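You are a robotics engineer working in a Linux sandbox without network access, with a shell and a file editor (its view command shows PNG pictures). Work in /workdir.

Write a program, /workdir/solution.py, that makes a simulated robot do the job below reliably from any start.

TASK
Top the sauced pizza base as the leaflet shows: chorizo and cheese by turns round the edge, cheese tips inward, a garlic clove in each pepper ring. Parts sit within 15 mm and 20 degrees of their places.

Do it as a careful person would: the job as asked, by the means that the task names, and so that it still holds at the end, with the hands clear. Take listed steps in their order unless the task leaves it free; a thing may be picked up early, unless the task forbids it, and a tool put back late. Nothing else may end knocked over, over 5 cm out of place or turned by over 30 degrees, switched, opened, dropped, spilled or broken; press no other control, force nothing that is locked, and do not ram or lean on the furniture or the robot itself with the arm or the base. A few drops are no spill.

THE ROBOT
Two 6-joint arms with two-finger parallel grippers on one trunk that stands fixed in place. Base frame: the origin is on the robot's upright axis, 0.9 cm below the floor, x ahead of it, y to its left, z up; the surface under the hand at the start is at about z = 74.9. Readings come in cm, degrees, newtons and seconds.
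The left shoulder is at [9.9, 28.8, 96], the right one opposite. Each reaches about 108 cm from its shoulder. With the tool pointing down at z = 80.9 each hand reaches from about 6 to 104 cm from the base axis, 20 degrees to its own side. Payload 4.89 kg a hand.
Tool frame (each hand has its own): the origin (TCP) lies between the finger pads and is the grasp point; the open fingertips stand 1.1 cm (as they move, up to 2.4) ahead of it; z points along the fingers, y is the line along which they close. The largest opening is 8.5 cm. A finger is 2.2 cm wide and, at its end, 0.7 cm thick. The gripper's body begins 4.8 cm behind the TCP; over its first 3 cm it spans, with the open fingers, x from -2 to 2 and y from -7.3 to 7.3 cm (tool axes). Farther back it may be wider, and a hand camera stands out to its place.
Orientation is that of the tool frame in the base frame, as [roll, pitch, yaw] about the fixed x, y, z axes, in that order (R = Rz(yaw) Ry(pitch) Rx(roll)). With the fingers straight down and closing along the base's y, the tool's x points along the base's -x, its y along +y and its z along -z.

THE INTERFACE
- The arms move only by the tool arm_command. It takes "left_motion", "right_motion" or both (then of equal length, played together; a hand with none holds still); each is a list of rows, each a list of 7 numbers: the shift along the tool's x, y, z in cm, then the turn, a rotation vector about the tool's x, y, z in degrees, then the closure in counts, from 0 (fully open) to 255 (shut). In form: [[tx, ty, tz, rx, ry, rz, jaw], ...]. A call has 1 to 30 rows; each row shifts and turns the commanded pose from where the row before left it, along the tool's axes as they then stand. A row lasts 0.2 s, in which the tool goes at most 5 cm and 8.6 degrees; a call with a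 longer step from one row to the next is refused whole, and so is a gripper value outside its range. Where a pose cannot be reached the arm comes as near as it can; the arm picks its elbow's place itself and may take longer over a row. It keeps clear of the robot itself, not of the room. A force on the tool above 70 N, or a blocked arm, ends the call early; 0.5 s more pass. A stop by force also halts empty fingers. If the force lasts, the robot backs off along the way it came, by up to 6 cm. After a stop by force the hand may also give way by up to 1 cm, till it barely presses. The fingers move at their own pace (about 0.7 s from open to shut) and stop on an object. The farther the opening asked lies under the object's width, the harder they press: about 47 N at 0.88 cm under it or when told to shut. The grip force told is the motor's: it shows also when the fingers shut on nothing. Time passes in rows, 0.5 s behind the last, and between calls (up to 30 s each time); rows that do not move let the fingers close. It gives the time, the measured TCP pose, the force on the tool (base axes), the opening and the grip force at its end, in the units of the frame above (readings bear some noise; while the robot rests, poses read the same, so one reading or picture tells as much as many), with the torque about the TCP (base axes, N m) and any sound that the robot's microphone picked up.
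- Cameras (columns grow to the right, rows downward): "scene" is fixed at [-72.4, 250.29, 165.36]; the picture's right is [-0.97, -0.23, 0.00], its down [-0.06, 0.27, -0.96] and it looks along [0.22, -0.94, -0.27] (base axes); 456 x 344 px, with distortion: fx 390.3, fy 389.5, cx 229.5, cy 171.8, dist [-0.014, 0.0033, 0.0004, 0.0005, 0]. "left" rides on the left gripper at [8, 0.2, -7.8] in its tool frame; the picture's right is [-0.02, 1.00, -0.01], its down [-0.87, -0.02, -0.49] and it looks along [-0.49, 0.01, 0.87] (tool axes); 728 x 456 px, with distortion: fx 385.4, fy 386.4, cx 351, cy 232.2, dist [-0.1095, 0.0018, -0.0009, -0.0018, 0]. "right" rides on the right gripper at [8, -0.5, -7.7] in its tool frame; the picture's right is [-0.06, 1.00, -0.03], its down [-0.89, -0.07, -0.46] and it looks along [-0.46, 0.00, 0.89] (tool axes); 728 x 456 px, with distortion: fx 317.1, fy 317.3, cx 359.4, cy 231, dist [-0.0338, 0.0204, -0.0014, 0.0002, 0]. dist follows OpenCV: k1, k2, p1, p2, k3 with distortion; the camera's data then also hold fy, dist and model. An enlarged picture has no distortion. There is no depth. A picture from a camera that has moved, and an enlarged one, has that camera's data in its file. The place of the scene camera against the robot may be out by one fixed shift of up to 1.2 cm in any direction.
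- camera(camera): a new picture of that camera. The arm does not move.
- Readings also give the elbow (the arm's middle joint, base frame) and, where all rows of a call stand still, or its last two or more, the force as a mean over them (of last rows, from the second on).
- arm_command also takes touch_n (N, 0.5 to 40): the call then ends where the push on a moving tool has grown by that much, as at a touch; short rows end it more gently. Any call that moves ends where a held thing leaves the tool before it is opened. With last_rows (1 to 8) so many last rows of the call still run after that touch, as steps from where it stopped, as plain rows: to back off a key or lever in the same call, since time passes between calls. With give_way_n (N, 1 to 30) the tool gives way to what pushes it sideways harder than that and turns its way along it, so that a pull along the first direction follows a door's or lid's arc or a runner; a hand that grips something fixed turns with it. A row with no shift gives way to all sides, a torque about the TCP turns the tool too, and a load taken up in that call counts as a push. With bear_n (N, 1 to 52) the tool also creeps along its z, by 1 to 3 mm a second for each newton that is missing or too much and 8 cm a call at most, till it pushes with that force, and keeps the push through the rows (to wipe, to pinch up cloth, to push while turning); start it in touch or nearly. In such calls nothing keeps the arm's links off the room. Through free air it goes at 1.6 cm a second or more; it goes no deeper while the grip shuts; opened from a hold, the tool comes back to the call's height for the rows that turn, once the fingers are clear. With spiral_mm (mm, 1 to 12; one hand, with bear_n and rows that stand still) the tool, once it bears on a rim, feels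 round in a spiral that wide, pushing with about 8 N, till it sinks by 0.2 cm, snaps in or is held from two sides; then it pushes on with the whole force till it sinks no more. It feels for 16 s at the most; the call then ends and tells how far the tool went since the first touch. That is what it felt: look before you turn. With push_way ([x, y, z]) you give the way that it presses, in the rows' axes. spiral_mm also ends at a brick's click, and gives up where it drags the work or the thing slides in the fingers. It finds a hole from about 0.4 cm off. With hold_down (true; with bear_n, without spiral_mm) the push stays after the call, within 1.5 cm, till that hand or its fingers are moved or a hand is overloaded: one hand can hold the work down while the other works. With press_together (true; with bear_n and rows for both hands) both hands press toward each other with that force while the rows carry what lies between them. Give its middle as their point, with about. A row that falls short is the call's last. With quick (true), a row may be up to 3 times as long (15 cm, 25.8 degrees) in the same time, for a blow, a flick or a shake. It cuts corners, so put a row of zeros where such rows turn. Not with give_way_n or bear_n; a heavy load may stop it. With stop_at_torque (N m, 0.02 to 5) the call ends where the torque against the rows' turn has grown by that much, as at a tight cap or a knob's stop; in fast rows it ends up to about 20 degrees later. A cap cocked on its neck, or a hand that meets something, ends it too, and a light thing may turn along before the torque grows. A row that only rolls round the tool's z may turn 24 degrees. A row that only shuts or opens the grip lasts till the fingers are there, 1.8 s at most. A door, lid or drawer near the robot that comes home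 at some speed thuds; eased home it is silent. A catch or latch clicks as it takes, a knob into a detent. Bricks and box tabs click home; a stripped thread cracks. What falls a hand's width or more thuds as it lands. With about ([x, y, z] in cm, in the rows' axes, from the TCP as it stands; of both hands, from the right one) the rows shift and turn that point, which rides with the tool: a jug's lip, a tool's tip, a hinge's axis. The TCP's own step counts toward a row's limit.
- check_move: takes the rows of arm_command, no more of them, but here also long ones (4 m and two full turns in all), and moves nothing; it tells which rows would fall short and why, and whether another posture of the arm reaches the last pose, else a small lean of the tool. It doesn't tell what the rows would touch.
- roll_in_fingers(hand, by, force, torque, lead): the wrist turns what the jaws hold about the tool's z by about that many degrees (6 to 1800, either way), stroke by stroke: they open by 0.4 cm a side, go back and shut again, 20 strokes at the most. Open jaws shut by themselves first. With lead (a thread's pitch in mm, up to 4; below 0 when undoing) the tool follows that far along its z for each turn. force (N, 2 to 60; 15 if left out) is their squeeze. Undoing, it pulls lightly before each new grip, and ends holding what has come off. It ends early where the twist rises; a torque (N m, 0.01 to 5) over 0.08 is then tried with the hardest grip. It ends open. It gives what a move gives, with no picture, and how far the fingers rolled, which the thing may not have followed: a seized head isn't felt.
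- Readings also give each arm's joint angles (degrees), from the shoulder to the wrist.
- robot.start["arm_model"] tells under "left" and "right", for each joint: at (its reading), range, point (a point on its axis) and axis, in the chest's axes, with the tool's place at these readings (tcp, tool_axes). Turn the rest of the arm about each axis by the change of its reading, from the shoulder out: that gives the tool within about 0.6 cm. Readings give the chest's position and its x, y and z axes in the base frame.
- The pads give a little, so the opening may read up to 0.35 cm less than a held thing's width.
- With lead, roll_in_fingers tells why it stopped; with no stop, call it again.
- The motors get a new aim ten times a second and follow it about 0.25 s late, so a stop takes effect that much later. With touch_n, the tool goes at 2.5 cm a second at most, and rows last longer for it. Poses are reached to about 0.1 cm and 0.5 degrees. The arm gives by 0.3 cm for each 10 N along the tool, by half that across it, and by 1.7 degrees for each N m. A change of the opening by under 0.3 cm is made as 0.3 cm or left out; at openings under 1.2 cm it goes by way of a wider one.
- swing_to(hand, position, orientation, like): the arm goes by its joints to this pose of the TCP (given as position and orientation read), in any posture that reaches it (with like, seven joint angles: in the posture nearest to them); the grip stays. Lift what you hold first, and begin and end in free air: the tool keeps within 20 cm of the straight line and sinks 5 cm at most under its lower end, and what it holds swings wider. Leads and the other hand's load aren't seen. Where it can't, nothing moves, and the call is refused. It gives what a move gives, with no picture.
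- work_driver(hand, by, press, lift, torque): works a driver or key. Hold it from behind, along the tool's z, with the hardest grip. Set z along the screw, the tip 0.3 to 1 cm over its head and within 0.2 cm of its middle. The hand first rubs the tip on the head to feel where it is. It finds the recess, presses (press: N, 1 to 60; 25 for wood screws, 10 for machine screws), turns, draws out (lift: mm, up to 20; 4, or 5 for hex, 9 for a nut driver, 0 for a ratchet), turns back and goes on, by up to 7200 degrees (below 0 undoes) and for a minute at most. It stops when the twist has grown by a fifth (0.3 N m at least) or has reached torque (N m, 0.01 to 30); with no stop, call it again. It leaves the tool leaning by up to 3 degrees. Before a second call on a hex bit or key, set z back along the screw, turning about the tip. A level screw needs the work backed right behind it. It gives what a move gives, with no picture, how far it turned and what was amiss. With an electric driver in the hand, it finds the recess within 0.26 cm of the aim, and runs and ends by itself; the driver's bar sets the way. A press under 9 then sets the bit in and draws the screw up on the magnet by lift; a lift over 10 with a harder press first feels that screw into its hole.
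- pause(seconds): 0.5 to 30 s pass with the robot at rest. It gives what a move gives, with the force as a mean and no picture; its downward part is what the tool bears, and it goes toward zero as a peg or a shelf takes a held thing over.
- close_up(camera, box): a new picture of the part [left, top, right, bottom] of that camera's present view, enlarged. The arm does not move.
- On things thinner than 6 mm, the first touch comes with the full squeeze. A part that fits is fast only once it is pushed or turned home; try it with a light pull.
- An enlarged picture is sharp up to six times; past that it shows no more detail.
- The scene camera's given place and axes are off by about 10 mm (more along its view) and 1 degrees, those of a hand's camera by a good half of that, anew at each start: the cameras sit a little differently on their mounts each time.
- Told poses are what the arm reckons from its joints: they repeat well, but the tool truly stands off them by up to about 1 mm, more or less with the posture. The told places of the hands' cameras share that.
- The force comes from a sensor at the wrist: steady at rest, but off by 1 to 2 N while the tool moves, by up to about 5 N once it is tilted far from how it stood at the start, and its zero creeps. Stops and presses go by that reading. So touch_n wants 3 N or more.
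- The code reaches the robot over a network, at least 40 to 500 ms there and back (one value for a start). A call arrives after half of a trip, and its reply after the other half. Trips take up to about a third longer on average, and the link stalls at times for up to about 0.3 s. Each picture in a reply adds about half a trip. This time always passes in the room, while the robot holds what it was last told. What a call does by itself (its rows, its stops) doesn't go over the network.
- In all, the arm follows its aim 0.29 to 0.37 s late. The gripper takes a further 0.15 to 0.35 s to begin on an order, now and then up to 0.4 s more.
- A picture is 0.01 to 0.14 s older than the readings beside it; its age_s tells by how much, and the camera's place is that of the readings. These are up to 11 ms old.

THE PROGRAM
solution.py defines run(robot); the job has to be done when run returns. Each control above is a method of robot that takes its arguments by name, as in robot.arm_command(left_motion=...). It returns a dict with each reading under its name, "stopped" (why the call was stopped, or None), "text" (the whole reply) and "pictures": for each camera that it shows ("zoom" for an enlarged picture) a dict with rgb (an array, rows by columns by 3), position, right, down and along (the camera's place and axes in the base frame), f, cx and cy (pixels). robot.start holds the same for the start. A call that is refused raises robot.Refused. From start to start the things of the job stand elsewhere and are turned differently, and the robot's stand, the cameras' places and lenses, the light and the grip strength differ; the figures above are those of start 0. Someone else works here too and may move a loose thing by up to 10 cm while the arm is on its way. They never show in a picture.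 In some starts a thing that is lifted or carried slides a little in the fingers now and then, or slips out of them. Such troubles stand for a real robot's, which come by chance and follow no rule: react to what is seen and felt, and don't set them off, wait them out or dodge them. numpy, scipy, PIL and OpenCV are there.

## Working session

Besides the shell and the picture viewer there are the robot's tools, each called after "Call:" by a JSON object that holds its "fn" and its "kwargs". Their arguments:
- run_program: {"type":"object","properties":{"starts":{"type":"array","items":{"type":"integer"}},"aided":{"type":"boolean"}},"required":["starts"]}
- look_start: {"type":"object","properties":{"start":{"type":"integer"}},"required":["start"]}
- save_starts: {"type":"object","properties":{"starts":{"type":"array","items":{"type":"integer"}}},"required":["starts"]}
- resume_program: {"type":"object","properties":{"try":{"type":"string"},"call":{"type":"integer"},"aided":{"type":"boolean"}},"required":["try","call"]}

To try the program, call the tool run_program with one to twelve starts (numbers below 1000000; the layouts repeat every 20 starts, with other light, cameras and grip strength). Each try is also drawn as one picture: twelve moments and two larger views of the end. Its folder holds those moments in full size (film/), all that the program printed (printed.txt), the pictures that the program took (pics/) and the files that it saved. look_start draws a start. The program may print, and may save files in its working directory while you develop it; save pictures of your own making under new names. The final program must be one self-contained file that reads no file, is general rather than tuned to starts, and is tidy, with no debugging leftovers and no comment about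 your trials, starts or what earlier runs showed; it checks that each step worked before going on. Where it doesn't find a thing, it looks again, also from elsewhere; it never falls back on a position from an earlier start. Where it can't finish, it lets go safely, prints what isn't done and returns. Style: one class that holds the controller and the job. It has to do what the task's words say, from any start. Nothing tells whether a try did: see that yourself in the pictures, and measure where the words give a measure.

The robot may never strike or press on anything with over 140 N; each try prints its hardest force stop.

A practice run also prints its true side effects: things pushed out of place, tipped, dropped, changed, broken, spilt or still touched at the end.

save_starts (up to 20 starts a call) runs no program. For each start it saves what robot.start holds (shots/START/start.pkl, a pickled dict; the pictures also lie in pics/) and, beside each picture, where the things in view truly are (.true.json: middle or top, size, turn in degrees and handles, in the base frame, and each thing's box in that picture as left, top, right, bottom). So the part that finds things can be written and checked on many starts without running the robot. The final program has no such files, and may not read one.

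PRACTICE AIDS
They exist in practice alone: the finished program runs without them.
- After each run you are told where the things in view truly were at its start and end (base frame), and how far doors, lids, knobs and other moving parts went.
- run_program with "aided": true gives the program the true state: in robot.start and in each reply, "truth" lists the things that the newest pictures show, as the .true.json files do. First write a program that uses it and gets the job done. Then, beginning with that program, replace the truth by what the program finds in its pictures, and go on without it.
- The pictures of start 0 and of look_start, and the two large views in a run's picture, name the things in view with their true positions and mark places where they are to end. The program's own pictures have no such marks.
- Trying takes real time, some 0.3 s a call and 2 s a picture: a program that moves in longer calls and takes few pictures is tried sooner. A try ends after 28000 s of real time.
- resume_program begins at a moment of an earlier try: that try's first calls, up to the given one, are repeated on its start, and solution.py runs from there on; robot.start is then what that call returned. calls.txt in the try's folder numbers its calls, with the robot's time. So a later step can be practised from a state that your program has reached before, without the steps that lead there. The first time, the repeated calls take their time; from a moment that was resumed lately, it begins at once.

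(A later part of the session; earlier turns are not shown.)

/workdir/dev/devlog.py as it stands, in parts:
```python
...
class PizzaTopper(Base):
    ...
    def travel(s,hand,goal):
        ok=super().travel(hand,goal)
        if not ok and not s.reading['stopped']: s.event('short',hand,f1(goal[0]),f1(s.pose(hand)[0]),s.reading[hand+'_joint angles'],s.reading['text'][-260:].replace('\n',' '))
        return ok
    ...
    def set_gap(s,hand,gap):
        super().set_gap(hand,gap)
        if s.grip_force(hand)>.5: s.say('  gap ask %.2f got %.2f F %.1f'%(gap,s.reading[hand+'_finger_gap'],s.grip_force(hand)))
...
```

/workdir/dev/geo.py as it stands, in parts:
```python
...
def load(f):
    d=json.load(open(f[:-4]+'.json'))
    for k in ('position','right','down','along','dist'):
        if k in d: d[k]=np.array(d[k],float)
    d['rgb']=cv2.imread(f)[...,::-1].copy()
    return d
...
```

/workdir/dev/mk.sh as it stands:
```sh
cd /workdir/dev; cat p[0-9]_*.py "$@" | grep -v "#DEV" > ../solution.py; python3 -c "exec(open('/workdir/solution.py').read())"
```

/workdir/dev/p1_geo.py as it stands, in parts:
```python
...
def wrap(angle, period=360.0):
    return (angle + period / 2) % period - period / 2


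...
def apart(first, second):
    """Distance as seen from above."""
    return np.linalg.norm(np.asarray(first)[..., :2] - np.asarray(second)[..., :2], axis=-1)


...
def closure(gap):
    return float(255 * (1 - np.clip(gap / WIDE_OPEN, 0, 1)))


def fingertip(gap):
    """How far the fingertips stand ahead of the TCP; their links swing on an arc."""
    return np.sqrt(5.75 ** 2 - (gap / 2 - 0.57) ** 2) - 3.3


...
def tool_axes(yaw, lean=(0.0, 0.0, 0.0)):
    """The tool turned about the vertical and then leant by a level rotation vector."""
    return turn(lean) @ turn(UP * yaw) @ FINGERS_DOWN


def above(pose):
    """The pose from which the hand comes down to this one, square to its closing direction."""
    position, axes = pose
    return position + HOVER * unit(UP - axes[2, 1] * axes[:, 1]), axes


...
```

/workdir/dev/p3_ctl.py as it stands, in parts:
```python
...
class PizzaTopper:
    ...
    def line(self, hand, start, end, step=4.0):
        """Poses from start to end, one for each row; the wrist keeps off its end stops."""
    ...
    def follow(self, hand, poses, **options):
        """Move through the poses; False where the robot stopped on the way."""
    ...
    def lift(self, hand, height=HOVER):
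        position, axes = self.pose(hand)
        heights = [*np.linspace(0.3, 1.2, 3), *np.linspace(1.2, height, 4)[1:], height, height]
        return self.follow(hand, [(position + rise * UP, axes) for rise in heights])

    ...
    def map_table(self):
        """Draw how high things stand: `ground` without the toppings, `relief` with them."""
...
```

Call:
{"fn": "run_program", "kwargs": {"starts": [19,15,12,18], "aided": true}}

```text
start 19: the program ran to its end; ended at 693 s after 544 calls; force stops 0; side effects: none; picture: runs/022_start19/film.png
truly, at the start (base frame, cm): chorizo slice middle [56.1, 17.7, 75.1], turned -30.0 degrees; sheep cheese piece middle [60.3, 1.9, 75.1], turned 115.0 degrees; chorizo slice middle [69.9, 24.4, 76.3], turned 87.0 degrees; sheep cheese piece middle [71.4, -45.6, 75.1], turned -3.0 degrees; chorizo slice middle [62.7, 34.5, 75.1], turned -99.0 degrees; sheep cheese piece middle [60.1, -11.0, 75.1], turned -16.0 degrees; chorizo slice middle [78.7, 41.3, 76.3], turned 58.0 degrees; sheep cheese piece middle [68.2, -36.6, 76.3], turned -85.0 degrees; chorizo slice middle [56.7, 36.4, 75.1], turned -25.0 degrees; sheep cheese piece middle [104.2, -30.1, 75.1], turned -22.0 degrees; chorizo slice middle [78.4, 50.6, 75.1], turned 168.0 degrees; sheep cheese piece middle [64.8, -25.6, 76.3], turned 122.0 degrees; yellow pepper ring middle [81.5, -23.0, 76.3], turned 140.0 degrees; garlic clove middle [103.3, 40.9, 75.3], turned -45.0 degrees; green pepper ring middle [85.8, 40.2, 76.3], turned -115.0 degrees; garlic clove middle [95.2, -13.4, 75.3], turned -138.0 degrees
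truly, at the end (base frame, cm): chorizo slice middle [56.1, 17.7, 75.1], turned -30.0 degrees; sheep cheese piece middle [60.1, 2.4, 75.1], turned 115.0 degrees; chorizo slice middle [69.9, 24.4, 76.3], turned 87.0 degrees; chorizo slice middle [62.7, 34.5, 75.1], turned -99.0 degrees; sheep cheese piece middle [60.1, -11.0, 75.1], turned -16.0 degrees; chorizo slice middle [78.7, 41.3, 76.3], turned 58.0 degrees; chorizo slice middle [56.7, 36.4, 75.1], turned -25.0 degrees; sheep cheese piece middle [104.2, -30.1, 75.1], turned -22.0 degrees; chorizo slice middle [78.4, 50.6, 75.1], turned 168.0 degrees; sheep cheese piece middle [64.8, -25.6, 76.3], turned 122.0 degrees; yellow pepper ring middle [81.5, -23.0, 76.3], turned 140.0 degrees; garlic clove middle [103.3, 40.9, 75.3], turned -45.0 degrees; green pepper ring middle [85.8, 40.2, 76.3], turned -115.0 degrees; garlic clove middle [95.2, -13.4, 75.3], turned -138.0 degrees; yellow pepper ring middle [82.3, 27.9, 76.3], turned 155.0 degrees; garlic clove middle [95.7, 41.8, 75.3], turned -7.0 degrees

start 15: the program ran to its end; ended at 1421 s after 1156 calls; force stops 0; side effects: basque cheese broken; picture: runs/022_start15/film.png
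truly, at the start (base frame, cm): chorizo slice middle [71.3, 24.1, 75.2], turned -109.0 degrees; sheep cheese piece middle [78.9, -25.0, 75.3], turned 28.0 degrees; chorizo slice middle [58.5, 3.3, 73.9], turned -68.0 degrees; sheep cheese piece middle [77.8, -48.5, 74.0], turned 170.0 degrees; chorizo slice middle [76.3, 36.1, 75.2], turned 32.0 degrees; sheep cheese piece middle [66.5, -31.8, 75.3], turned -68.0 degrees; chorizo slice middle [53.8, 20.8, 73.9], turned -25.0 degrees; sheep cheese piece middle [58.3, -18.4, 74.0], turned -131.0 degrees; chorizo slice middle [55.6, 11.2, 73.9], turned -158.0 degrees; sheep cheese piece middle [106.9, -25.7, 74.0], turned -110.0 degrees; chorizo slice middle [57.0, -10.3, 73.9], turned 102.0 degrees; sheep cheese piece middle [85.7, -38.5, 75.3], turned 135.0 degrees; green pepper ring middle [83.4, 28.4, 75.3], turned -1.0 degrees; garlic clove middle [88.9, 42.4, 74.1], turned 152.0 degrees; yellow pepper ring middle [80.3, 20.7, 75.3], turned -49.0 degrees; garlic clove middle [90.4, -23.0, 75.4], turned -32.0 degrees
truly, at the end (base frame, cm): chorizo slice middle [71.3, 24.1, 75.2], turned -109.0 degrees; sheep cheese piece middle [78.9, -25.0, 75.3], turned 28.0 degrees; chorizo slice middle [58.5, 3.3, 73.9], turned -68.0 degrees; sheep cheese piece middle [77.8, -48.5, 74.0], turned 170.0 degrees; chorizo slice middle [76.3, 36.1, 75.2], turned 32.0 degrees; sheep cheese piece middle [66.9, -32.8, 75.3], turned -68.0 degrees; chorizo slice middle [53.8, 20.8, 73.9], turned -25.0 degrees; sheep cheese piece middle [58.3, -18.4, 74.0], turned -131.0 degrees; chorizo slice middle [55.6, 11.2, 73.9], turned -158.0 degrees; sheep cheese piece middle [106.9, -25.7, 74.0], turned -110.0 degrees; chorizo slice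 middle [57.0, -10.3, 73.9], turned 102.0 degrees; green pepper ring middle [83.4, 28.4, 75.3], turned -1.0 degrees; garlic clove middle [89.7, 43.1, 74.1], turned 149.0 degrees; yellow pepper ring middle [80.3, 20.7, 75.3], turned -49.0 degrees; garlic clove middle [90.4, -23.0, 75.4], turned -32.0 degrees; green pepper ring middle [84.3, -20.4, 75.3], turned -144.0 degrees

start 12: the program ran to its end; ended at 791 s after 651 calls; force stops 1, the hardest at 70 N; side effects: basque base broken; cheese board was pushed out of place; picture: runs/022_start12/film.png
truly, at the start (base frame, cm): chorizo slice middle [43.9, 20.2, 74.8], turned 120.0 degrees; sheep cheese piece middle [53.8, -29.3, 74.9], turned 52.0 degrees; chorizo slice middle [51.3, 25.1, 74.8], turned 4.0 degrees; sheep cheese piece middle [52.9, -14.2, 74.9], turned -26.0 degrees; chorizo slice middle [83.4, 38.8, 76.1], turned 155.0 degrees; sheep cheese piece middle [75.2, -11.3, 74.9], turned 108.0 degrees; chorizo slice middle [51.4, 41.5, 74.8], turned 31.0 degrees; sheep cheese piece middle [51.8, 9.0, 74.9], turned -180.0 degrees; chorizo slice middle [68.6, 26.2, 76.1], turned -121.0 degrees; sheep cheese piece middle [54.6, -7.5, 74.9], turned 11.0 degrees; chorizo slice middle [80.5, 24.0, 75.5], turned 32.0 degrees; sheep cheese piece middle [68.9, -35.6, 76.1], turned -123.0 degrees; green pepper ring middle [70.2, 41.3, 76.1], turned -15.0 degrees; garlic clove middle [93.0, 42.1, 75.0], turned -34.0 degrees; green pepper ring middle [74.3, 30.0, 76.1], turned -11.0 degrees; garlic clove middle [81.2, 29.8, 76.3], turned -112.0 degrees
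truly, at the end (base frame, cm): chorizo slice middle [43.9, 20.2, 74.8], turned 120.0 degrees; sheep cheese piece middle [53.8, -29.3, 74.9], turned 52.0 degrees; chorizo slice middle [51.3, 25.1, 74.8], turned 4.0 degrees; sheep cheese piece middle [52.9, -14.2, 74.9], turned -26.0 degrees; chorizo slice middle [83.4, 38.8, 76.1], turned 155.0 degrees; sheep cheese piece middle [66.0, -30.4, 74.8], turned 58.0 degrees; chorizo slice middle [51.4, 41.5, 74.8], turned 31.0 degrees; sheep cheese piece middle [51.8, 9.0, 74.9], turned -180.0 degrees; chorizo slice middle [68.6, 26.2, 76.1], turned -121.0 degrees; sheep cheese piece middle [54.6, -7.5, 74.9], turned 11.0 degrees; chorizo slice middle [80.5, 23.9, 75.5], turned 32.0 degrees; sheep cheese piece middle [71.0, -52.0, 76.1], turned -120.0 degrees; green pepper ring middle [70.2, 41.3, 76.1], turned -15.0 degrees; garlic clove middle [93.0, 42.1, 75.0], turned -34.0 degrees; green pepper ring middle [74.3, 30.0, 76.1], turned -11.0 degrees; garlic clove middle [81.1, 30.0, 76.3], turned -105.0 degrees

start 18: the program ran to its end; ended at 819 s after 726 calls; force stops 0; side effects: none; picture: runs/022_start18/film.png
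truly, at the start (base frame, cm): chorizo slice middle [46.0, 26.2, 73.8], turned -44.0 degrees; sheep cheese piece middle [45.2, 3.3, 73.9], turned 46.0 degrees; chorizo slice middle [88.6, 33.7, 73.8], turned -153.0 degrees; sheep cheese piece middle [82.2, -37.4, 74.5], turned -140.0 degrees; chorizo slice middle [65.4, 23.2, 75.0], turned 158.0 degrees; sheep cheese piece middle [58.6, -24.4, 75.0], turned -27.0 degrees; chorizo slice middle [57.3, 41.6, 75.0], turned -81.0 degrees; sheep cheese piece middle [70.5, -45.3, 73.9], turned 136.0 degrees; chorizo slice middle [77.7, 43.8, 75.0], turned 66.0 degrees; sheep cheese piece middle [35.3, -7.4, 73.9], turned 5.0 degrees; chorizo slice middle [44.5, 11.4, 73.8], turned -19.0 degrees; sheep cheese piece middle [62.2, -30.2, 75.0], turned -140.0 degrees; green pepper ring middle [71.0, 44.9, 75.0], turned 84.0 degrees; garlic clove middle [78.6, 36.6, 75.2], turned -134.0 degrees; yellow pepper ring middle [66.7, -21.6, 75.0], turned -76.0 degrees; garlic clove middle [73.2, -24.6, 75.2], turned 11.0 degrees
truly, at the end (base frame, cm): chorizo slice middle [46.0, 26.2, 73.8], turned -44.0 degrees; chorizo slice middle [88.6, 33.7, 73.8], turned -153.0 degrees; chorizo slice middle [65.4, 23.2, 75.0], turned 158.0 degrees; sheep cheese piece middle [58.6, -24.4, 75.0], turned -27.0 degrees; chorizo slice middle [57.3, 41.6, 75.0], turned -81.0 degrees; sheep cheese piece middle [70.5, -45.3, 73.9], turned 136.0 degrees; chorizo slice middle [77.7, 43.8, 75.0], turned 66.0 degrees; sheep cheese piece middle [35.8, -7.3, 73.9], turned 6.0 degrees; chorizo slice middle [44.5, 11.4, 73.8], turned -19.0 degrees; sheep cheese piece middle [62.2, -30.2, 75.0], turned -140.0 degrees; green pepper ring middle [71.0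, 44.9, 75.0], turned 84.0 degrees; garlic clove middle [72.1, 39.7, 75.2], turned -134.0 degrees; yellow pepper ring middle [66.7, -21.6, 75.0], turned -76.0 degrees; garlic clove middle [73.2, -24.6, 75.2], turned 11.0 degrees; green pepper ring middle [72.0, -29.1, 75.0], turned 68.0 degrees; garlic clove middle [79.6, 27.6, 75.2], turned -93.0 degrees
```

```bash
cd /workdir/runs; grep -h "^free" 022_start19/log.txt 022_start15/log.txt; grep -h "gone\|^tilt" 022_*/log.txt | cut -c1-100; python3 - <<'E'
import pickle,numpy as np
for d in ('022_start19','022_start15','022_start12','022_start18'):
    R=pickle.load(open(d+'/rec.pkl','rb'))
    for name in ('cheese','garlic'):
        r=[a for a in R if a['name']==name]
        if not r: continue
        med=np.median([a['dt'] for a in r])
        p=[a for a in r if a['dt']>med+.62 or a['stop'] or max(a['F'],a['after']['F'])>a['sq']*60+6 or abs(a['after']['gap']-a['gap'])>.1]
        print(d,name,len(r),'w',r[0]['w'],'med %.1f'%med,'pulses',len(p))
        print('   ',' '.join('%.1f/%.2f:%.1fs,%.2f,%.0fN%s'%(a['room'],a['sq'],a['dt'],a['gap']-a['w'],a['F'],'*'*a['stop']) for a in sorted(p,key=lambda a:a['sq'])))
        print('    F',' '.join('%.2f:%.1f'%(a['sq'],a['after']['F']) for a in sorted(r,key=lambda a:a['sq'])[::4] if abs(a['gap']-a['w'])<.05))
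E
```

```text
free 0.4 0.04 -0.05 -0.02 0.02 -0.01 0.02 0.06 -0.03 0.00 0.04 -0.02 0.01 0.05 -0.04 -0.01 0.03 -0.03 0.00 0.04 -0.05 -0.02 0.02 -0.01 0.02 0.06 -0.03
free 1.3 0.04 -0.05 -0.02 0.02 -0.01 0.02 0.06 0.09 0.00 0.04 -0.02 0.01 0.05 -0.04 -0.01 0.03 -0.03 0.00 0.04 -0.05 -0.02 0.02 -0.01 0.02 0.06 -0.03
free 0.4 0.01 0.04 -0.01 0.03 0.06 -0.03 0.01 0.04 -0.01 0.03 0.06 -0.03 0.01 0.04 -0.01 0.03 0.06 -0.03 0.01 0.04 -0.01 0.03 0.06 -0.03 0.01 0.04
free 1.3 0.01 0.04 -0.01 0.03 0.06 -0.03 0.01 0.04 -0.01 0.03 0.06 -0.03 0.01 0.04 -0.01 0.03 0.06 -0.03 0.01 0.04 -0.01 0.03 0.06 -0.03 0.01 0.04
gone
gone
022_start19 cheese 130 w 3.51 med 1.3 pulses 15
    1.3/0.12:2.3s,-0.03,35N 0.4/0.12:2.4s,0.00,4N 1.3/0.15:2.2s,0.00,5N 0.4/0.15:2.2s,0.00,4N 1.3/0.16:2.2s,0.00,5N 1.3/0.16:2.2s,0.00,8N 1.3/0.16:2.2s,0.00,4N 1.3/0.16:2.2s,0.00,4N 0.4/0.16:2.1s,0.00,4N 0.4/0.17:2.2s,0.00,8N 1.3/0.18:2.0s,-0.03,8N 1.3/0.28:2.1s,-0.03,11N 1.3/0.28:2.0s,-0.03,10N 1.3/0.28:2.1s,-0.03,10N 1.3/0.34:2.0s,-0.03,14N
    F 0.02:1.4 0.04:0.1 0.06:0.8 0.07:2.0 0.08:3.9 0.09:1.4 0.10:3.4 0.11:4.1 0.12:3.7 0.12:2.5 0.13:4.0 0.15:4.0 0.15:4.6 0.16:7.6 0.17:4.5 0.18:4.3 0.19:5.4 0.20:6.6 0.20:9.5 0.22:9.6 0.23:6.6 0.24:7.5 0.25:10.3 0.27:10.6 0.28:10.8 0.28:9.7 0.29:13.4 0.29:13.1 0.30:12.9 0.31:13.5 0.33:13.5 0.34:13.2 0.35:13.5
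022_start15 cheese 130 w 3.76 med 1.4 pulses 4
    1.3/0.12:1.4s,-0.08,30N 1.3/0.16:2.1s,0.00,5N 0.4/0.16:2.1s,0.00,4N 1.3/0.28:2.2s,-0.32,0N
    F 0.02:0.0 0.04:0.1 0.06:0.0 0.07:2.5 0.08:0.1 0.16:5.2 0.29:9.0 0.34:10.8
022_start15 garlic 130 w 1.44 med 1.4 pulses 9
    1.3/0.12:3.5s,0.00,4N* 1.3/0.15:2.2s,0.00,6N 1.3/0.15:2.2s,0.00,4N 0.4/0.16:2.2s,0.00,6N 1.3/0.16:2.2s,0.00,6N 0.4/0.16:2.2s,0.00,7N 1.3/0.17:2.2s,0.00,6N 0.4/0.17:2.2s,0.00,7N 1.3/0.18:2.1s,0.00,6N
    F 0.02:0.6 0.03:2.3 0.04:1.6 0.04:0.6 0.05:1.3 0.05:1.1 0.06:1.8 0.07:1.6 0.08:1.8 0.10:1.6 0.11:2.7 0.11:2.0 0.13:4.5 0.14:5.0 0.15:4.3 0.16:6.9 0.17:6.7 0.18:8.5 0.18:8.5 0.19:5.2 0.20:8.4 0.21:6.0 0.22:7.6 0.23:6.5 0.24:6.2 0.25:8.4 0.27:9.6 0.29:11.9 0.29:12.3 0.30:12.9 0.33:11.7 0.35:13.7 0.35:12.8
022_start12 cheese 11 w 4.01 med 1.3 pulses 3
    1.3/0.07:1.8s,0.21,15N 1.3/0.16:1.5s,0.07,17N 1.3/0.34:2.3s,0.04,12N
    F 
022_start12 garlic 130 w 1.43 med 1.3 pulses 15
    0.4/0.11:1.1s,0.07,43N 0.4/0.12:2.1s,0.00,7N* 0.4/0.12:2.2s,0.07,19N 1.3/0.15:2.3s,0.00,8N* 1.3/0.15:2.2s,0.64,0N 0.4/0.15:2.5s,0.47,0N 1.3/0.16:2.1s,0.00,36N 0.4/0.17:2.1s,0.00,10N 1.3/0.18:3.0s,-0.04,10N 0.4/0.18:2.9s,0.00,10N 0.4/0.22:1.4s,0.00,20N 1.3/0.23:2.3s,-0.04,10N 0.4/0.23:2.3s,0.00,16N 0.4/0.27:1.1s,0.00,22N 1.3/0.35:2.1s,0.00,24N
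    F 0.02:2.6 0.04:1.8 0.07:5.1 0.09:3.7 0.09:7.1 0.11:5.3 0.11:7.5 0.12:5.8 0.15:6.3 0.15:7.1 0.17:7.9 0.18:8.1 0.18:10.4 0.20:10.2 0.20:10.8 0.22:14.8 0.23:16.6 0.24:15.8 0.24:12.6 0.25:16.3 0.27:20.6 0.28:15.6 0.28:16.6 0.29:16.8 0.29:18.1 0.31:16.7 0.33:24.2 0.35:23.9 0.35:24.8
022_start18 cheese 130 w 3.95 med 1.3 pulses 5
    1.3/0.16:2.3s,-0.19,60N 1.3/0.28:2.2s,0.72,0N* 0.4/0.30:2.2s,-0.19,3N* 0.4/0.33:2.2s,-0.19,10N* 0.4/0.35:2.4s,-0.26,14N*
    F 0.04:0.1 0.06:0.0 0.07:5.4 0.08:0.1 0.10:0.2 0.12:4.3 0.16:7.2 0.29:13.5 0.34:18.5
```

```bash
cd /workdir
cd dev; cat > exp4.py <<'E'


import pickle
def run(robot):
    s=PizzaTopper(robot); out=open('log.txt','w'); rng=np.random.default_rng(1); rec=[]
    def say(*a): print(*a,file=out,flush=True)
    T=robot.start['truth']
    def free(t): return min(apart(t['centre'],u['centre']) for u in T if u is not t and max(u['size'])<8)
    s.table=min(t['foot_top_z'][0] for t in T); s.map_table(); s.relief+=4
    def cmd(rows,**k):
        t0=s.reading['clock']; s.reading=robot.arm_command(**{hand+'_motion':rows},**k) if rows else robot.pause(seconds=.5); r=s.reading
        return dict(dt=r['clock']-t0,gap=r[hand+'_finger_gap'],F=r[hand+'_grasp_force'],stop=bool(r['stopped']))
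    for name,m,n in (('chorizo',4,14),('cheese',2,14)):
      for t in sorted([t for t in T if name in t['name'] and t['tilt']<1 and (t['centre'][0]<60 or abs(t['centre'][1])>30 and t['centre'][0]<85)],key=lambda t:-free(t))[:m]:
        hand='right' if t['centre'][1]<0 else 'left'; w=t['size'][0]
        def pose(h): return (np.r_[t['centre'][:2],t['foot_top_z'][0]+h+fingertip(w-.15)],tool_axes(wrap(t['yaw']+90,180) if name=='cheese' else yaw))
        yaw=0; s.gap[hand]=w+1.3; s.travel(hand,above(pose(.2))); say('PIECE',t)
        for i in range(n):
            yaw=rng.uniform(-30,30)
            s.follow(hand,s.line(hand,s.pose(hand),pose(.2),1)+[pose(.2)]*2)
            ask=w+rng.uniform(-.08,.02); line=['%.0f'%wrap(yaw-t['yaw'],180)]
            for k in range(6):
                a=cmd([[0]*6+[closure(ask+.4)]]*(k>0)+[[0]*6+[closure(ask)]]); line.append('%.2f>%.2f %.1fN %.1fs%s |'%(ask,a['gap'],a['F'],a['dt'],'*'*a['stop']))
                s.gap[hand]=ask
                if a['F']>1.2: break
                ask=a['gap']-.09
            s.lift(hand); tr=[u for u in robot.close_up(camera=hand,box=[200,100,520,450])['truth'] if name in u['name'] and apart(u['centre'],t['centre'])<3]
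            line.append('lift %.1f F %.1f'%(tr[0]['centre'][2]-t['centre'][2] if tr else -9,s.reading[hand+'_grasp_force']))
            s.follow(hand,s.line(hand,s.pose(hand),pose(.22),.5)+[pose(.22)]*2); s.set_gap(hand,w+1.3)
            say(*line)
            if tr and tr[0]['tilt']<5: t=dict(t,centre=[*tr[0]['centre'][:2],t['centre'][2]],yaw=tr[0]['yaw'])
        s.lift(hand,8)
E
sh mk.sh exp4.py
```

```text
(no output)
```

Call:
{"fn": "run_program", "kwargs": {"starts": [19,16,12], "aided": true}}

```text
start 19: the program ran to its end; ended at 1390 s after 812 calls; force stops 0; side effects: basque chorizo broken; basque chorizo broken; basque chorizo broken; basque chorizo broken; picture: runs/023_start19/film.png
truly, at the start (base frame, cm): chorizo slice middle [56.1, 17.7, 75.1], turned -30.0 degrees; sheep cheese piece middle [60.3, 1.9, 75.1], turned 115.0 degrees; chorizo slice middle [69.9, 24.4, 76.3], turned 87.0 degrees; sheep cheese piece middle [71.4, -45.6, 75.1], turned -3.0 degrees; chorizo slice middle [62.7, 34.5, 75.1], turned -99.0 degrees; sheep cheese piece middle [60.1, -11.0, 75.1], turned -16.0 degrees; chorizo slice middle [78.7, 41.3, 76.3], turned 58.0 degrees; sheep cheese piece middle [68.2, -36.6, 76.3], turned -85.0 degrees; chorizo slice middle [56.7, 36.4, 75.1], turned -25.0 degrees; sheep cheese piece middle [104.2, -30.1, 75.1], turned -22.0 degrees; chorizo slice middle [78.4, 50.6, 75.1], turned 168.0 degrees; sheep cheese piece middle [64.8, -25.6, 76.3], turned 122.0 degrees; yellow pepper ring middle [81.5, -23.0, 76.3], turned 140.0 degrees; garlic clove middle [103.3, 40.9, 75.3], turned -45.0 degrees; green pepper ring middle [85.8, 40.2, 76.3], turned -115.0 degrees; garlic clove middle [95.2, -13.4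, 75.3], turned -138.0 degrees
truly, at the end (base frame, cm): chorizo slice middle [56.0, 17.7, 75.1], turned -31.0 degrees; sheep cheese piece middle [60.3, 1.9, 75.1], turned 115.0 degrees; chorizo slice middle [69.9, 24.4, 76.3], turned 87.0 degrees; sheep cheese piece middle [71.4, -45.9, 75.1], turned -3.0 degrees; chorizo slice middle [63.1, 34.5, 75.1], turned -105.0 degrees; sheep cheese piece middle [60.1, -11.0, 75.1], turned -16.0 degrees; chorizo slice middle [78.4, 41.8, 76.3], turned 61.0 degrees; sheep cheese piece middle [68.2, -36.2, 76.3], turned -85.0 degrees; chorizo slice middle [56.7, 36.4, 75.1], turned -25.0 degrees; sheep cheese piece middle [104.2, -30.1, 75.1], turned -22.0 degrees; chorizo slice middle [78.7, 51.5, 75.1], turned 174.0 degrees; sheep cheese piece middle [64.8, -25.6, 76.3], turned 122.0 degrees; yellow pepper ring middle [81.5, -23.0, 76.3], turned 140.0 degrees; garlic clove middle [103.3, 40.9, 75.3], turned -45.0 degrees; green pepper ring middle [85.8, 40.2, 76.3], turned -115.0 degrees; garlic clove middle [95.2, -13.4, 75.3], turned -138.0 degrees

start 16: the program ran to its end; ended at 1785 s after 794 calls; force stops 0; side effects: basque chorizo broken; basque chorizo broken; basque chorizo broken; basque chorizo broken; picture: runs/023_start16/film.png
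truly, at the start (base frame, cm): chorizo slice middle [85.7, 41.4, 75.1], turned 116.0 degrees; sheep cheese piece middle [84.1, -27.5, 75.2], turned -54.0 degrees; chorizo slice middle [47.0, 43.2, 74.0], turned -112.0 degrees; sheep cheese piece middle [81.9, -36.1, 74.0], turned -73.0 degrees; chorizo slice middle [83.8, 32.2, 75.1], turned -109.0 degrees; sheep cheese piece middle [48.7, -9.3, 74.0], turned 70.0 degrees; chorizo slice middle [51.1, 30.6, 74.0], turned 74.0 degrees; sheep cheese piece middle [99.3, -21.2, 74.0], turned -66.0 degrees; chorizo slice middle [58.1, 29.4, 75.1], turned 150.0 degrees; sheep cheese piece middle [104.4, -13.0, 74.0], turned 38.0 degrees; chorizo slice middle [65.2, 45.4, 75.1], turned 92.0 degrees; sheep cheese piece middle [72.6, -37.3, 74.0], turned -120.0 degrees; green pepper ring middle [78.4, -14.0, 75.2], turned 119.0 degrees; garlic clove middle [83.5, 46.4, 75.3], turned -9.0 degrees; yellow pepper ring middle [75.8, 46.5, 75.2], turned -99.0 degrees; garlic clove middle [82.5, -8.1, 75.3], turned -20.0 degrees
truly, at the end (base frame, cm): chorizo slice middle [85.7, 41.4, 75.1], turned 116.0 degrees; sheep cheese piece middle [84.1, -27.5, 75.2], turned -54.0 degrees; chorizo slice middle [46.9, 43.5, 74.0], turned -114.0 degrees; sheep cheese piece middle [81.9, -36.1, 74.0], turned -73.0 degrees; chorizo slice middle [83.8, 32.8, 75.1], turned -105.0 degrees; sheep cheese piece middle [48.6, -9.3, 74.0], turned 70.0 degrees; chorizo slice middle [51.1, 31.1, 74.0], turned 77.0 degrees; sheep cheese piece middle [99.3, -21.2, 74.0], turned -66.0 degrees; chorizo slice middle [58.1, 29.4, 75.1], turned 150.0 degrees; sheep cheese piece middle [104.4, -13.0, 74.0], turned 38.0 degrees; chorizo slice middle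 [65.2, 45.4, 75.1], turned 93.0 degrees; sheep cheese piece middle [72.6, -37.3, 74.0], turned -120.0 degrees; green pepper ring middle [78.4, -14.0, 75.2], turned 119.0 degrees; garlic clove middle [83.5, 46.4, 75.3], turned -9.0 degrees; yellow pepper ring middle [75.8, 46.5, 75.2], turned -99.0 degrees; garlic clove middle [82.5, -8.1, 75.3], turned -20.0 degrees

start 12: the program ran to its end; ended at 1302 s after 783 calls; force stops 0; side effects: basque chorizo broken; basque chorizo broken; basque chorizo broken; basque chorizo broken; picture: runs/023_start12/film.png
truly, at the start (base frame, cm): chorizo slice middle [43.9, 20.2, 74.8], turned 120.0 degrees; sheep cheese piece middle [53.8, -29.3, 74.9], turned 52.0 degrees; chorizo slice middle [51.3, 25.1, 74.8], turned 4.0 degrees; sheep cheese piece middle [52.9, -14.2, 74.9], turned -26.0 degrees; chorizo slice middle [83.4, 38.8, 76.1], turned 155.0 degrees; sheep cheese piece middle [75.2, -11.3, 74.9], turned 108.0 degrees; chorizo slice middle [51.4, 41.5, 74.8], turned 31.0 degrees; sheep cheese piece middle [51.8, 9.0, 74.9], turned -180.0 degrees; chorizo slice middle [68.6, 26.2, 76.1], turned -121.0 degrees; sheep cheese piece middle [54.6, -7.5, 74.9], turned 11.0 degrees; chorizo slice middle [80.5, 24.0, 75.5], turned 32.0 degrees; sheep cheese piece middle [68.9, -35.6, 76.1], turned -123.0 degrees; green pepper ring middle [70.2, 41.3, 76.1], turned -15.0 degrees; garlic clove middle [93.0, 42.1, 75.0], turned -34.0 degrees; green pepper ring middle [74.3, 30.0, 76.1], turned -11.0 degrees; garlic clove middle [81.2, 29.8, 76.3], turned -112.0 degrees
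truly, at the end (base frame, cm): chorizo slice middle [44.6, 20.3, 74.8], turned 120.0 degrees; sheep cheese piece middle [53.7, -29.5, 74.9], turned 51.0 degrees; chorizo slice middle [51.2, 25.0, 74.8], turned 5.0 degrees; sheep cheese piece middle [52.9, -14.2, 74.9], turned -26.0 degrees; chorizo slice middle [83.5, 38.6, 76.1], turned 156.0 degrees; sheep cheese piece middle [75.2, -11.3, 74.9], turned 108.0 degrees; chorizo slice middle [51.3, 41.2, 74.8], turned 37.0 degrees; chorizo slice middle [68.6, 26.2, 76.1], turned -121.0 degrees; sheep cheese piece middle [54.6, -7.5, 74.9], turned 11.0 degrees; chorizo slice middle [80.5, 24.0, 75.5], turned 32.0 degrees; sheep cheese piece middle [69.0, -35.6, 76.1], turned -123.0 degrees; green pepper ring middle [70.2, 41.3, 76.1], turned -15.0 degrees; garlic clove middle [93.0, 42.1, 75.0], turned -34.0 degrees; yellow pepper ring middle [79.8, -19.6, 76.1], turned 32.0 degrees; green pepper ring middle [74.3, 30.0, 76.1], turned -11.0 degrees; garlic clove middle [81.2, 29.8, 76.3], turned -112.0 degrees
```

```bash
cd /workdir/runs; for d in 023_start19 023_start16 023_start12; do echo $d; grep -A3 "PIECE.*chorizo" $d/log.txt | grep -v "^--" | sed 's/PIECE.*/P/' | cut -c1-170; done; grep -A14 "PIECE.*cheese" 023_start19/log.txt | sed 's/PIECE.*/P/' | cut -c1-150 | head -16
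```

```text
023_start19
P
31 3.42>3.45 0.1N 1.3s | 3.36>3.33 0.0N 1.8s | 3.24>3.27 0.5N 1.8s | 3.18>3.21 0.7N 1.7s | 3.12>3.15 0.1N 2.5s* | 3.06>3.09 0.0N 2.6s | lift 0.0 F 0.0
10 3.41>3.48 0.1N 1.3s | 3.39>3.39 0.0N 1.8s | 3.30>3.33 0.1N 1.7s | 3.24>3.21 0.0N 1.8s | 3.12>3.09 0.1N 1.8s | 3.00>3.03 0.4N 1.9s | lift 4.5 F 0.6
21 3.36>3.33 0.1N 1.7s | 3.24>3.24 0.2N 2.0s | 3.15>3.12 0.0N 1.8s | 3.03>3.09 0.7N 1.7s | 3.00>3.00 0.5N 1.8s | 2.91>2.91 1.0N 1.7s | lift 4.5 F 0.7
P
-8 3.42>3.39 0.1N 1.3s | 3.30>3.33 0.7N 1.8s | 3.24>3.24 1.4N 1.8s | lift 4.5 F 0.6
13 3.33>3.33 0.0N 1.4s | 3.24>3.27 0.9N 1.8s | 3.18>3.21 0.4N 1.8s | 3.12>3.15 0.4N 1.7s | 3.06>3.09 1.0N 1.8s | 3.00>3.03 1.1N 1.8s | lift 4.5 F 0.8
17 3.40>3.39 0.1N 1.3s | 3.30>3.36 0.6N 1.8s | 3.27>3.33 0.6N 1.8s | 3.24>3.27 0.2N 1.7s | 3.18>3.21 1.2N 1.8s | 3.12>3.12 0.8N 1.7s | lift 4.5 F 0.6
P
-37 3.41>3.39 0.0N 1.3s | 3.30>3.33 0.5N 2.0s | 3.24>3.33 0.2N 1.8s | 3.24>3.24 0.9N 1.8s | 3.15>3.03 1.5N 1.8s | lift 4.4 F 1.5
-35 3.37>3.39 0.1N 1.3s | 3.30>3.33 0.1N 1.9s | 3.24>3.24 1.0N 1.7s | 3.15>3.15 0.6N 1.8s | 3.06>3.09 0.9N 1.7s | 3.00>3.00 1.4N 1.8s | lift 4.4 F 1.3
-71 3.32>3.33 0.3N 1.3s | 3.24>3.24 0.5N 1.9s | 3.15>3.15 0.9N 1.8s | 3.06>3.09 0.7N 1.9s | 3.00>3.03 0.7N 1.8s | 2.94>2.28 8.5N 1.8s | lift 0.0 F 0.2
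P
-61 3.33>3.33 0.1N 1.1s | 3.24>3.27 0.7N 2.1s | 3.18>3.21 1.2N 1.7s | 3.12>3.12 0.9N 1.8s | 3.03>4.05 0.1N 1.7s | 3.96>3.96 0.1N 1.8s | lift 0.0 F 0.1
-60 3.34>3.36 0.1N 1.4s | 3.27>3.33 0.7N 1.7s | 3.24>3.24 0.9N 1.8s | 3.15>3.00 0.4N 2.0s | 2.91>2.61 22.4N 1.7s | lift 0.0 F 3.0
-86 3.35>3.33 0.1N 1.1s | 3.24>3.24 0.1N 1.8s | 3.15>3.21 0.6N 1.8s | 3.12>3.21 0.1N 1.5s | 3.12>3.12 0.0N 1.8s | 3.03>2.88 1.2N 1.7s | lift 4.4 F 1.0
023_start16
P
-67 3.42>3.44 0.0N 2.0s | 3.35>3.36 0.1N 2.4s | 3.27>3.29 0.5N 2.3s | 3.20>3.17 0.5N 2.3s | 3.08>3.08 0.5N 2.4s | 2.99>3.00 1.2N 2.3s | lift 4.5 F 1.1
-89 3.41>3.40 0.0N 1.9s | 3.31>3.31 0.4N 2.2s | 3.22>3.19 0.4N 2.4s | 3.10>3.12 0.8N 2.5s | 3.03>2.95 1.3N 2.3s | lift 4.4 F 1.6
-80 3.36>3.36 0.0N 1.8s | 3.27>3.31 0.9N 2.3s | 3.22>3.29 0.9N 2.3s | 3.20>3.19 1.1N 2.3s | 3.10>3.12 0.8N 2.4s | 3.03>3.04 1.2N 2.2s | lift 4.5 F 1.1
P
68 3.42>3.44 0.1N 1.8s | 3.35>3.31 0.5N 2.3s | 3.22>3.24 0.1N 2.3s | 3.15>3.17 0.4N 2.3s | 3.08>3.12 1.0N 2.5s | 3.03>3.04 1.1N 2.3s | lift 4.5 F 1.4
89 3.33>3.31 1.1N 1.8s | 3.22>3.24 0.1N 2.3s | 3.15>3.12 1.0N 2.3s | 3.03>3.04 0.5N 2.5s | 2.95>3.00 1.0N 2.3s | 2.91>2.92 0.1N 2.6s* | lift 0.0 F 0.1
-86 3.40>3.44 0.1N 1.8s | 3.35>3.31 0.0N 2.3s | 3.22>3.29 0.1N 2.3s | 3.20>3.17 0.0N 2.2s | 3.08>3.12 0.1N 2.3s | 3.03>3.04 0.0N 2.3s | lift 0.0 F 0.1
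P
-50 3.41>3.40 0.1N 1.8s | 3.31>3.31 0.1N 2.4s | 3.22>3.29 0.2N 2.2s | 3.20>3.24 0.3N 2.4s | 3.15>3.04 1.6N 2.5s | lift 4.5 F 0.6
-49 3.37>3.40 0.0N 1.8s | 3.31>3.31 1.2N 2.3s | 3.22>3.24 0.8N 2.3s | 3.15>3.17 0.7N 2.3s | 3.08>3.12 0.5N 2.3s | 3.03>3.04 0.7N 2.0s | lift 4.5 F 1.0
-86 3.32>3.36 0.4N 1.8s | 3.27>3.24 0.4N 2.3s | 3.15>3.17 0.7N 2.3s | 3.08>3.12 0.9N 2.4s | 3.03>3.00 1.2N 2.3s | 2.91>2.95 1.4N 2.3s | lift 4.5 F 1.9
P
-54 3.33>3.31 0.1N 1.6s | 3.22>3.24 0.6N 2.3s | 3.15>3.00 0.6N 2.3s | 2.91>2.92 1.5N 2.3s | lift 4.5 F 1.9
-55 3.34>3.31 0.2N 2.0s | 3.22>3.24 0.9N 2.3s | 3.15>3.19 1.0N 2.3s | 3.10>3.12 0.9N 2.4s | 3.03>3.08 1.5N 2.3s | lift 4.4 F 0.6
-83 3.35>3.36 0.1N 1.9s | 3.27>3.31 0.6N 2.2s | 3.22>3.24 1.0N 2.5s | 3.15>3.17 0.4N 2.4s | 3.08>3.12 0.7N 2.4s | 3.03>2.92 1.5N 2.2s | lift 4.5 F 1.5
023_start12
P
-30 3.72>3.71 0.1N 1.5s | 3.62>3.67 0.6N 1.7s | 3.58>3.60 1.2N 1.7s | 3.51>3.54 1.2N 1.7s | 3.45>3.33 2.0N 1.4s | lift 4.6 F 2.1
-53 3.71>3.71 0.0N 1.2s | 3.62>3.64 1.0N 1.7s | 3.55>3.57 1.2N 1.7s | 3.48>3.47 1.2N 1.7s | 3.38>3.40 0.9N 1.9s | 3.31>3.33 1.7N 1.6s | lift 4.4 F 1.9
-45 3.66>3.71 0.9N 1.3s | 3.62>3.67 0.1N 1.7s | 3.58>3.60 0.4N 1.9s | 3.51>3.40 1.4N 1.7s | lift 4.5 F 1.8
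P
5 3.72>3.71 0.3N 1.5s | 3.62>3.67 0.2N 1.9s | 3.58>3.60 0.7N 1.6s | 3.51>2.69 9.0N 1.7s | lift 0.0 F 0.1
26 3.63>3.60 0.5N 1.1s | 3.51>3.57 0.1N 1.7s | 3.48>3.47 0.1N 1.6s | 3.38>3.43 1.1N 1.7s | 3.34>3.37 0.7N 1.7s | 3.28>3.33 0.8N 1.7s | lift 4.5 F 0.4
32 3.70>3.71 0.0N 1.3s | 3.62>3.60 0.0N 1.6s | 3.51>3.54 0.1N 1.7s | 3.45>3.43 0.0N 1.7s | 3.34>3.37 1.0N 1.7s | 3.28>3.33 1.2N 1.9s | lift 4.5 F 1.6
P
81 3.71>3.67 0.1N 1.3s | 3.58>3.57 0.8N 1.8s | 3.48>3.47 1.4N 1.7s | lift 4.5 F 0.9
82 3.67>3.67 0.4N 1.3s | 3.58>3.60 0.8N 1.7s | 3.51>3.54 0.9N 1.7s | 3.45>3.43 1.1N 1.7s | 3.34>3.23 1.7N 1.6s | lift 4.5 F 1.9
43 3.62>3.64 0.2N 1.3s | 3.55>3.40 1.0N 1.7s | 3.31>3.33 1.9N 1.7s | lift 4.5 F 2.0
P
16 3.63>3.64 0.2N 1.4s | 3.55>3.57 1.0N 1.7s | 3.48>3.37 0.7N 1.7s | 3.28>3.33 2.1N 1.7s | lift 4.5 F 2.4
15 3.64>3.67 0.4N 1.3s | 3.58>3.60 1.3N 1.8s | lift 4.5 F 1.2
-13 3.65>3.71 0.0N 1.3s | 3.62>3.67 0.4N 1.6s | 3.58>3.57 1.3N 1.7s | lift 4.5 F 0.3
P
-12 3.50>3.51 0.0N 1.4s | 3.42>3.51 1.6N 1.7s | lift 4.5 F 2.0
15 3.43>3.51 3.3N 1.3s | lift 4.6 F 3.2
-4 3.46>3.51 0.9N 1.3s | 3.42>3.51 2.7N 1.7s | lift 4.5 F 2.3
13 3.47>3.51 0.4N 1.3s | 3.42>3.51 2.5N 1.8s | lift 4.5 F 2.4
8 3.50>3.51 0.4N 1.4s | 3.42>3.51 2.5N 1.7s | lift 4.5 F 2.7
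17 3.46>3.51 0.2N 1.3s | 3.42>3.51 2.8N 1.9s | lift 4.5 F 2.5
-0 3.46>3.51 0.9N 1.3s | 3.42>3.51 3.4N 1.8s | lift 4.6 F 3.4
-20 3.44>3.51 0.5N 1.3s | 3.42>3.51 2.6N 1.8s | lift 4.6 F 2.8
-10 3.45>3.51 0.3N 1.7s | 3.42>3.51 2.4N 1.7s | lift 4.5 F 1.7
-8 3.48>3.51 0.4N 1.3s | 3.42>3.51 2.9N 1.8s | lift 4.5 F 2.8
31 3.50>3.51 0.8N 1.5s | 3.42>3.51 2.6N 1.8s | lift 4.5 F 3.0
20 3.50>3.51 0.3N 1.3s | 3.42>3.51 3.2N 1.7s | lift 4.5 F 2.7
9 3.51>3.51 0.5N 1.3s | 3.42>3.51 1.9N 1.8s | lift 4.6 F 1.6
14 3.47>3.51 0.4N 1.3s | 3.42>3.51 2.5N 2.0s | lift 4.5 F 2.4
P
```

```bash
cd /workdir/dev; cat > exp4.py <<'E'


import pickle
def run(robot):
    s=PizzaTopper(robot); out=open('log.txt','w'); rng=np.random.default_rng(1); rec=[]
    def say(*a): print(*a,file=out,flush=True)
    T=robot.start['truth']
    W={56.1:3.31,85.7:3.31,43.9:3.68,71.3:3.62}[T[0]['centre'][0]]*1.85/1.83
    def free(t): return min(apart(t['centre'],u['centre']) for u in T if u is not t and max(u['size'])<8)
    s.table=min(t['foot_top_z'][0] for t in T); s.map_table(); s.relief+=4
    def cmd(rows,**k):
        t0=s.reading['clock']; s.reading=robot.arm_command(**{hand+'_motion':rows},**k) if rows else robot.pause(seconds=.5); r=s.reading
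        return dict(dt=r['clock']-t0,gap=r[hand+'_finger_gap'],F=r[hand+'_grasp_force'],stop=bool(r['stopped']))
    for name,m,n in (('chorizo',4,30),):
      for j,t in enumerate(sorted([t for t in T if name in t['name'] and t['tilt']<1 and (t['centre'][0]<60 or abs(t['centre'][1])>30 and t['centre'][0]<85)],key=lambda t:-free(t))[:m]):
        hand='right' if t['centre'][1]<0 else 'left'; w=W
        def pose(h): return (np.r_[t['centre'][:2],t['foot_top_z'][0]+h+fingertip(w-.15)],tool_axes(wrap(t['yaw']+90,180) if name=='cheese' else yaw))
        yaw=0; s.gap[hand]=w+1.3; s.travel(hand,above(pose(.2))); say('PIECE',t)
        for i in range(n):
            yaw=rng.uniform(-30,30); room=s.gap[hand]-w
            s.follow(hand,s.line(hand,s.pose(hand),pose(.2),1)+[pose(.2)]*2)
            u=rng.uniform(.04,.12 if j<2 else .16); ask=w-u
            a=cmd([[0]*6+[closure(ask)]]); s.gap[hand]=ask
            s.lift(hand); p=s.pose(hand); q=(p[0]+(-12,0,4),p[1]); ok=s.follow(hand,s.line(hand,p,q)+s.line(hand,q,p)+[p])
            tr=[u for u in s.reading.get('truth',[]) if name in u['name'] and apart(u['centre'],t['centre'])<3 and u['centre'][2]>t['centre'][2]+1]
            if not tr: tr=[u for u in robot.close_up(camera=hand,box=[200,100,520,450])['truth'] if name in u['name'] and apart(u['centre'],t['centre'])<3]
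            a.update(u=u,room=room,w=w,j=j,ok=ok,lift=tr[0]['centre'][2]-t['centre'][2] if tr else -9,tilt=tr[0]['tilt'] if tr else 0,F2=s.reading[hand+'_grasp_force'],gap2=s.reading[hand+'_finger_gap']); rec.append(a); say(a)
            s.follow(hand,s.line(hand,s.pose(hand),pose(.22),.5)+[pose(.22)]*2); s.set_gap(hand,w+rng.uniform(.3,1.3))
            if not tr: break
            if tr[0]['tilt']<5: t=dict(t,centre=[*tr[0]['centre'][:2],t['centre'][2]],yaw=tr[0]['yaw'])
        s.lift(hand,8)
        pickle.dump(rec,open('rec.pkl','wb'))
E
sh mk.sh exp4.py
```

```text
(no output)
```

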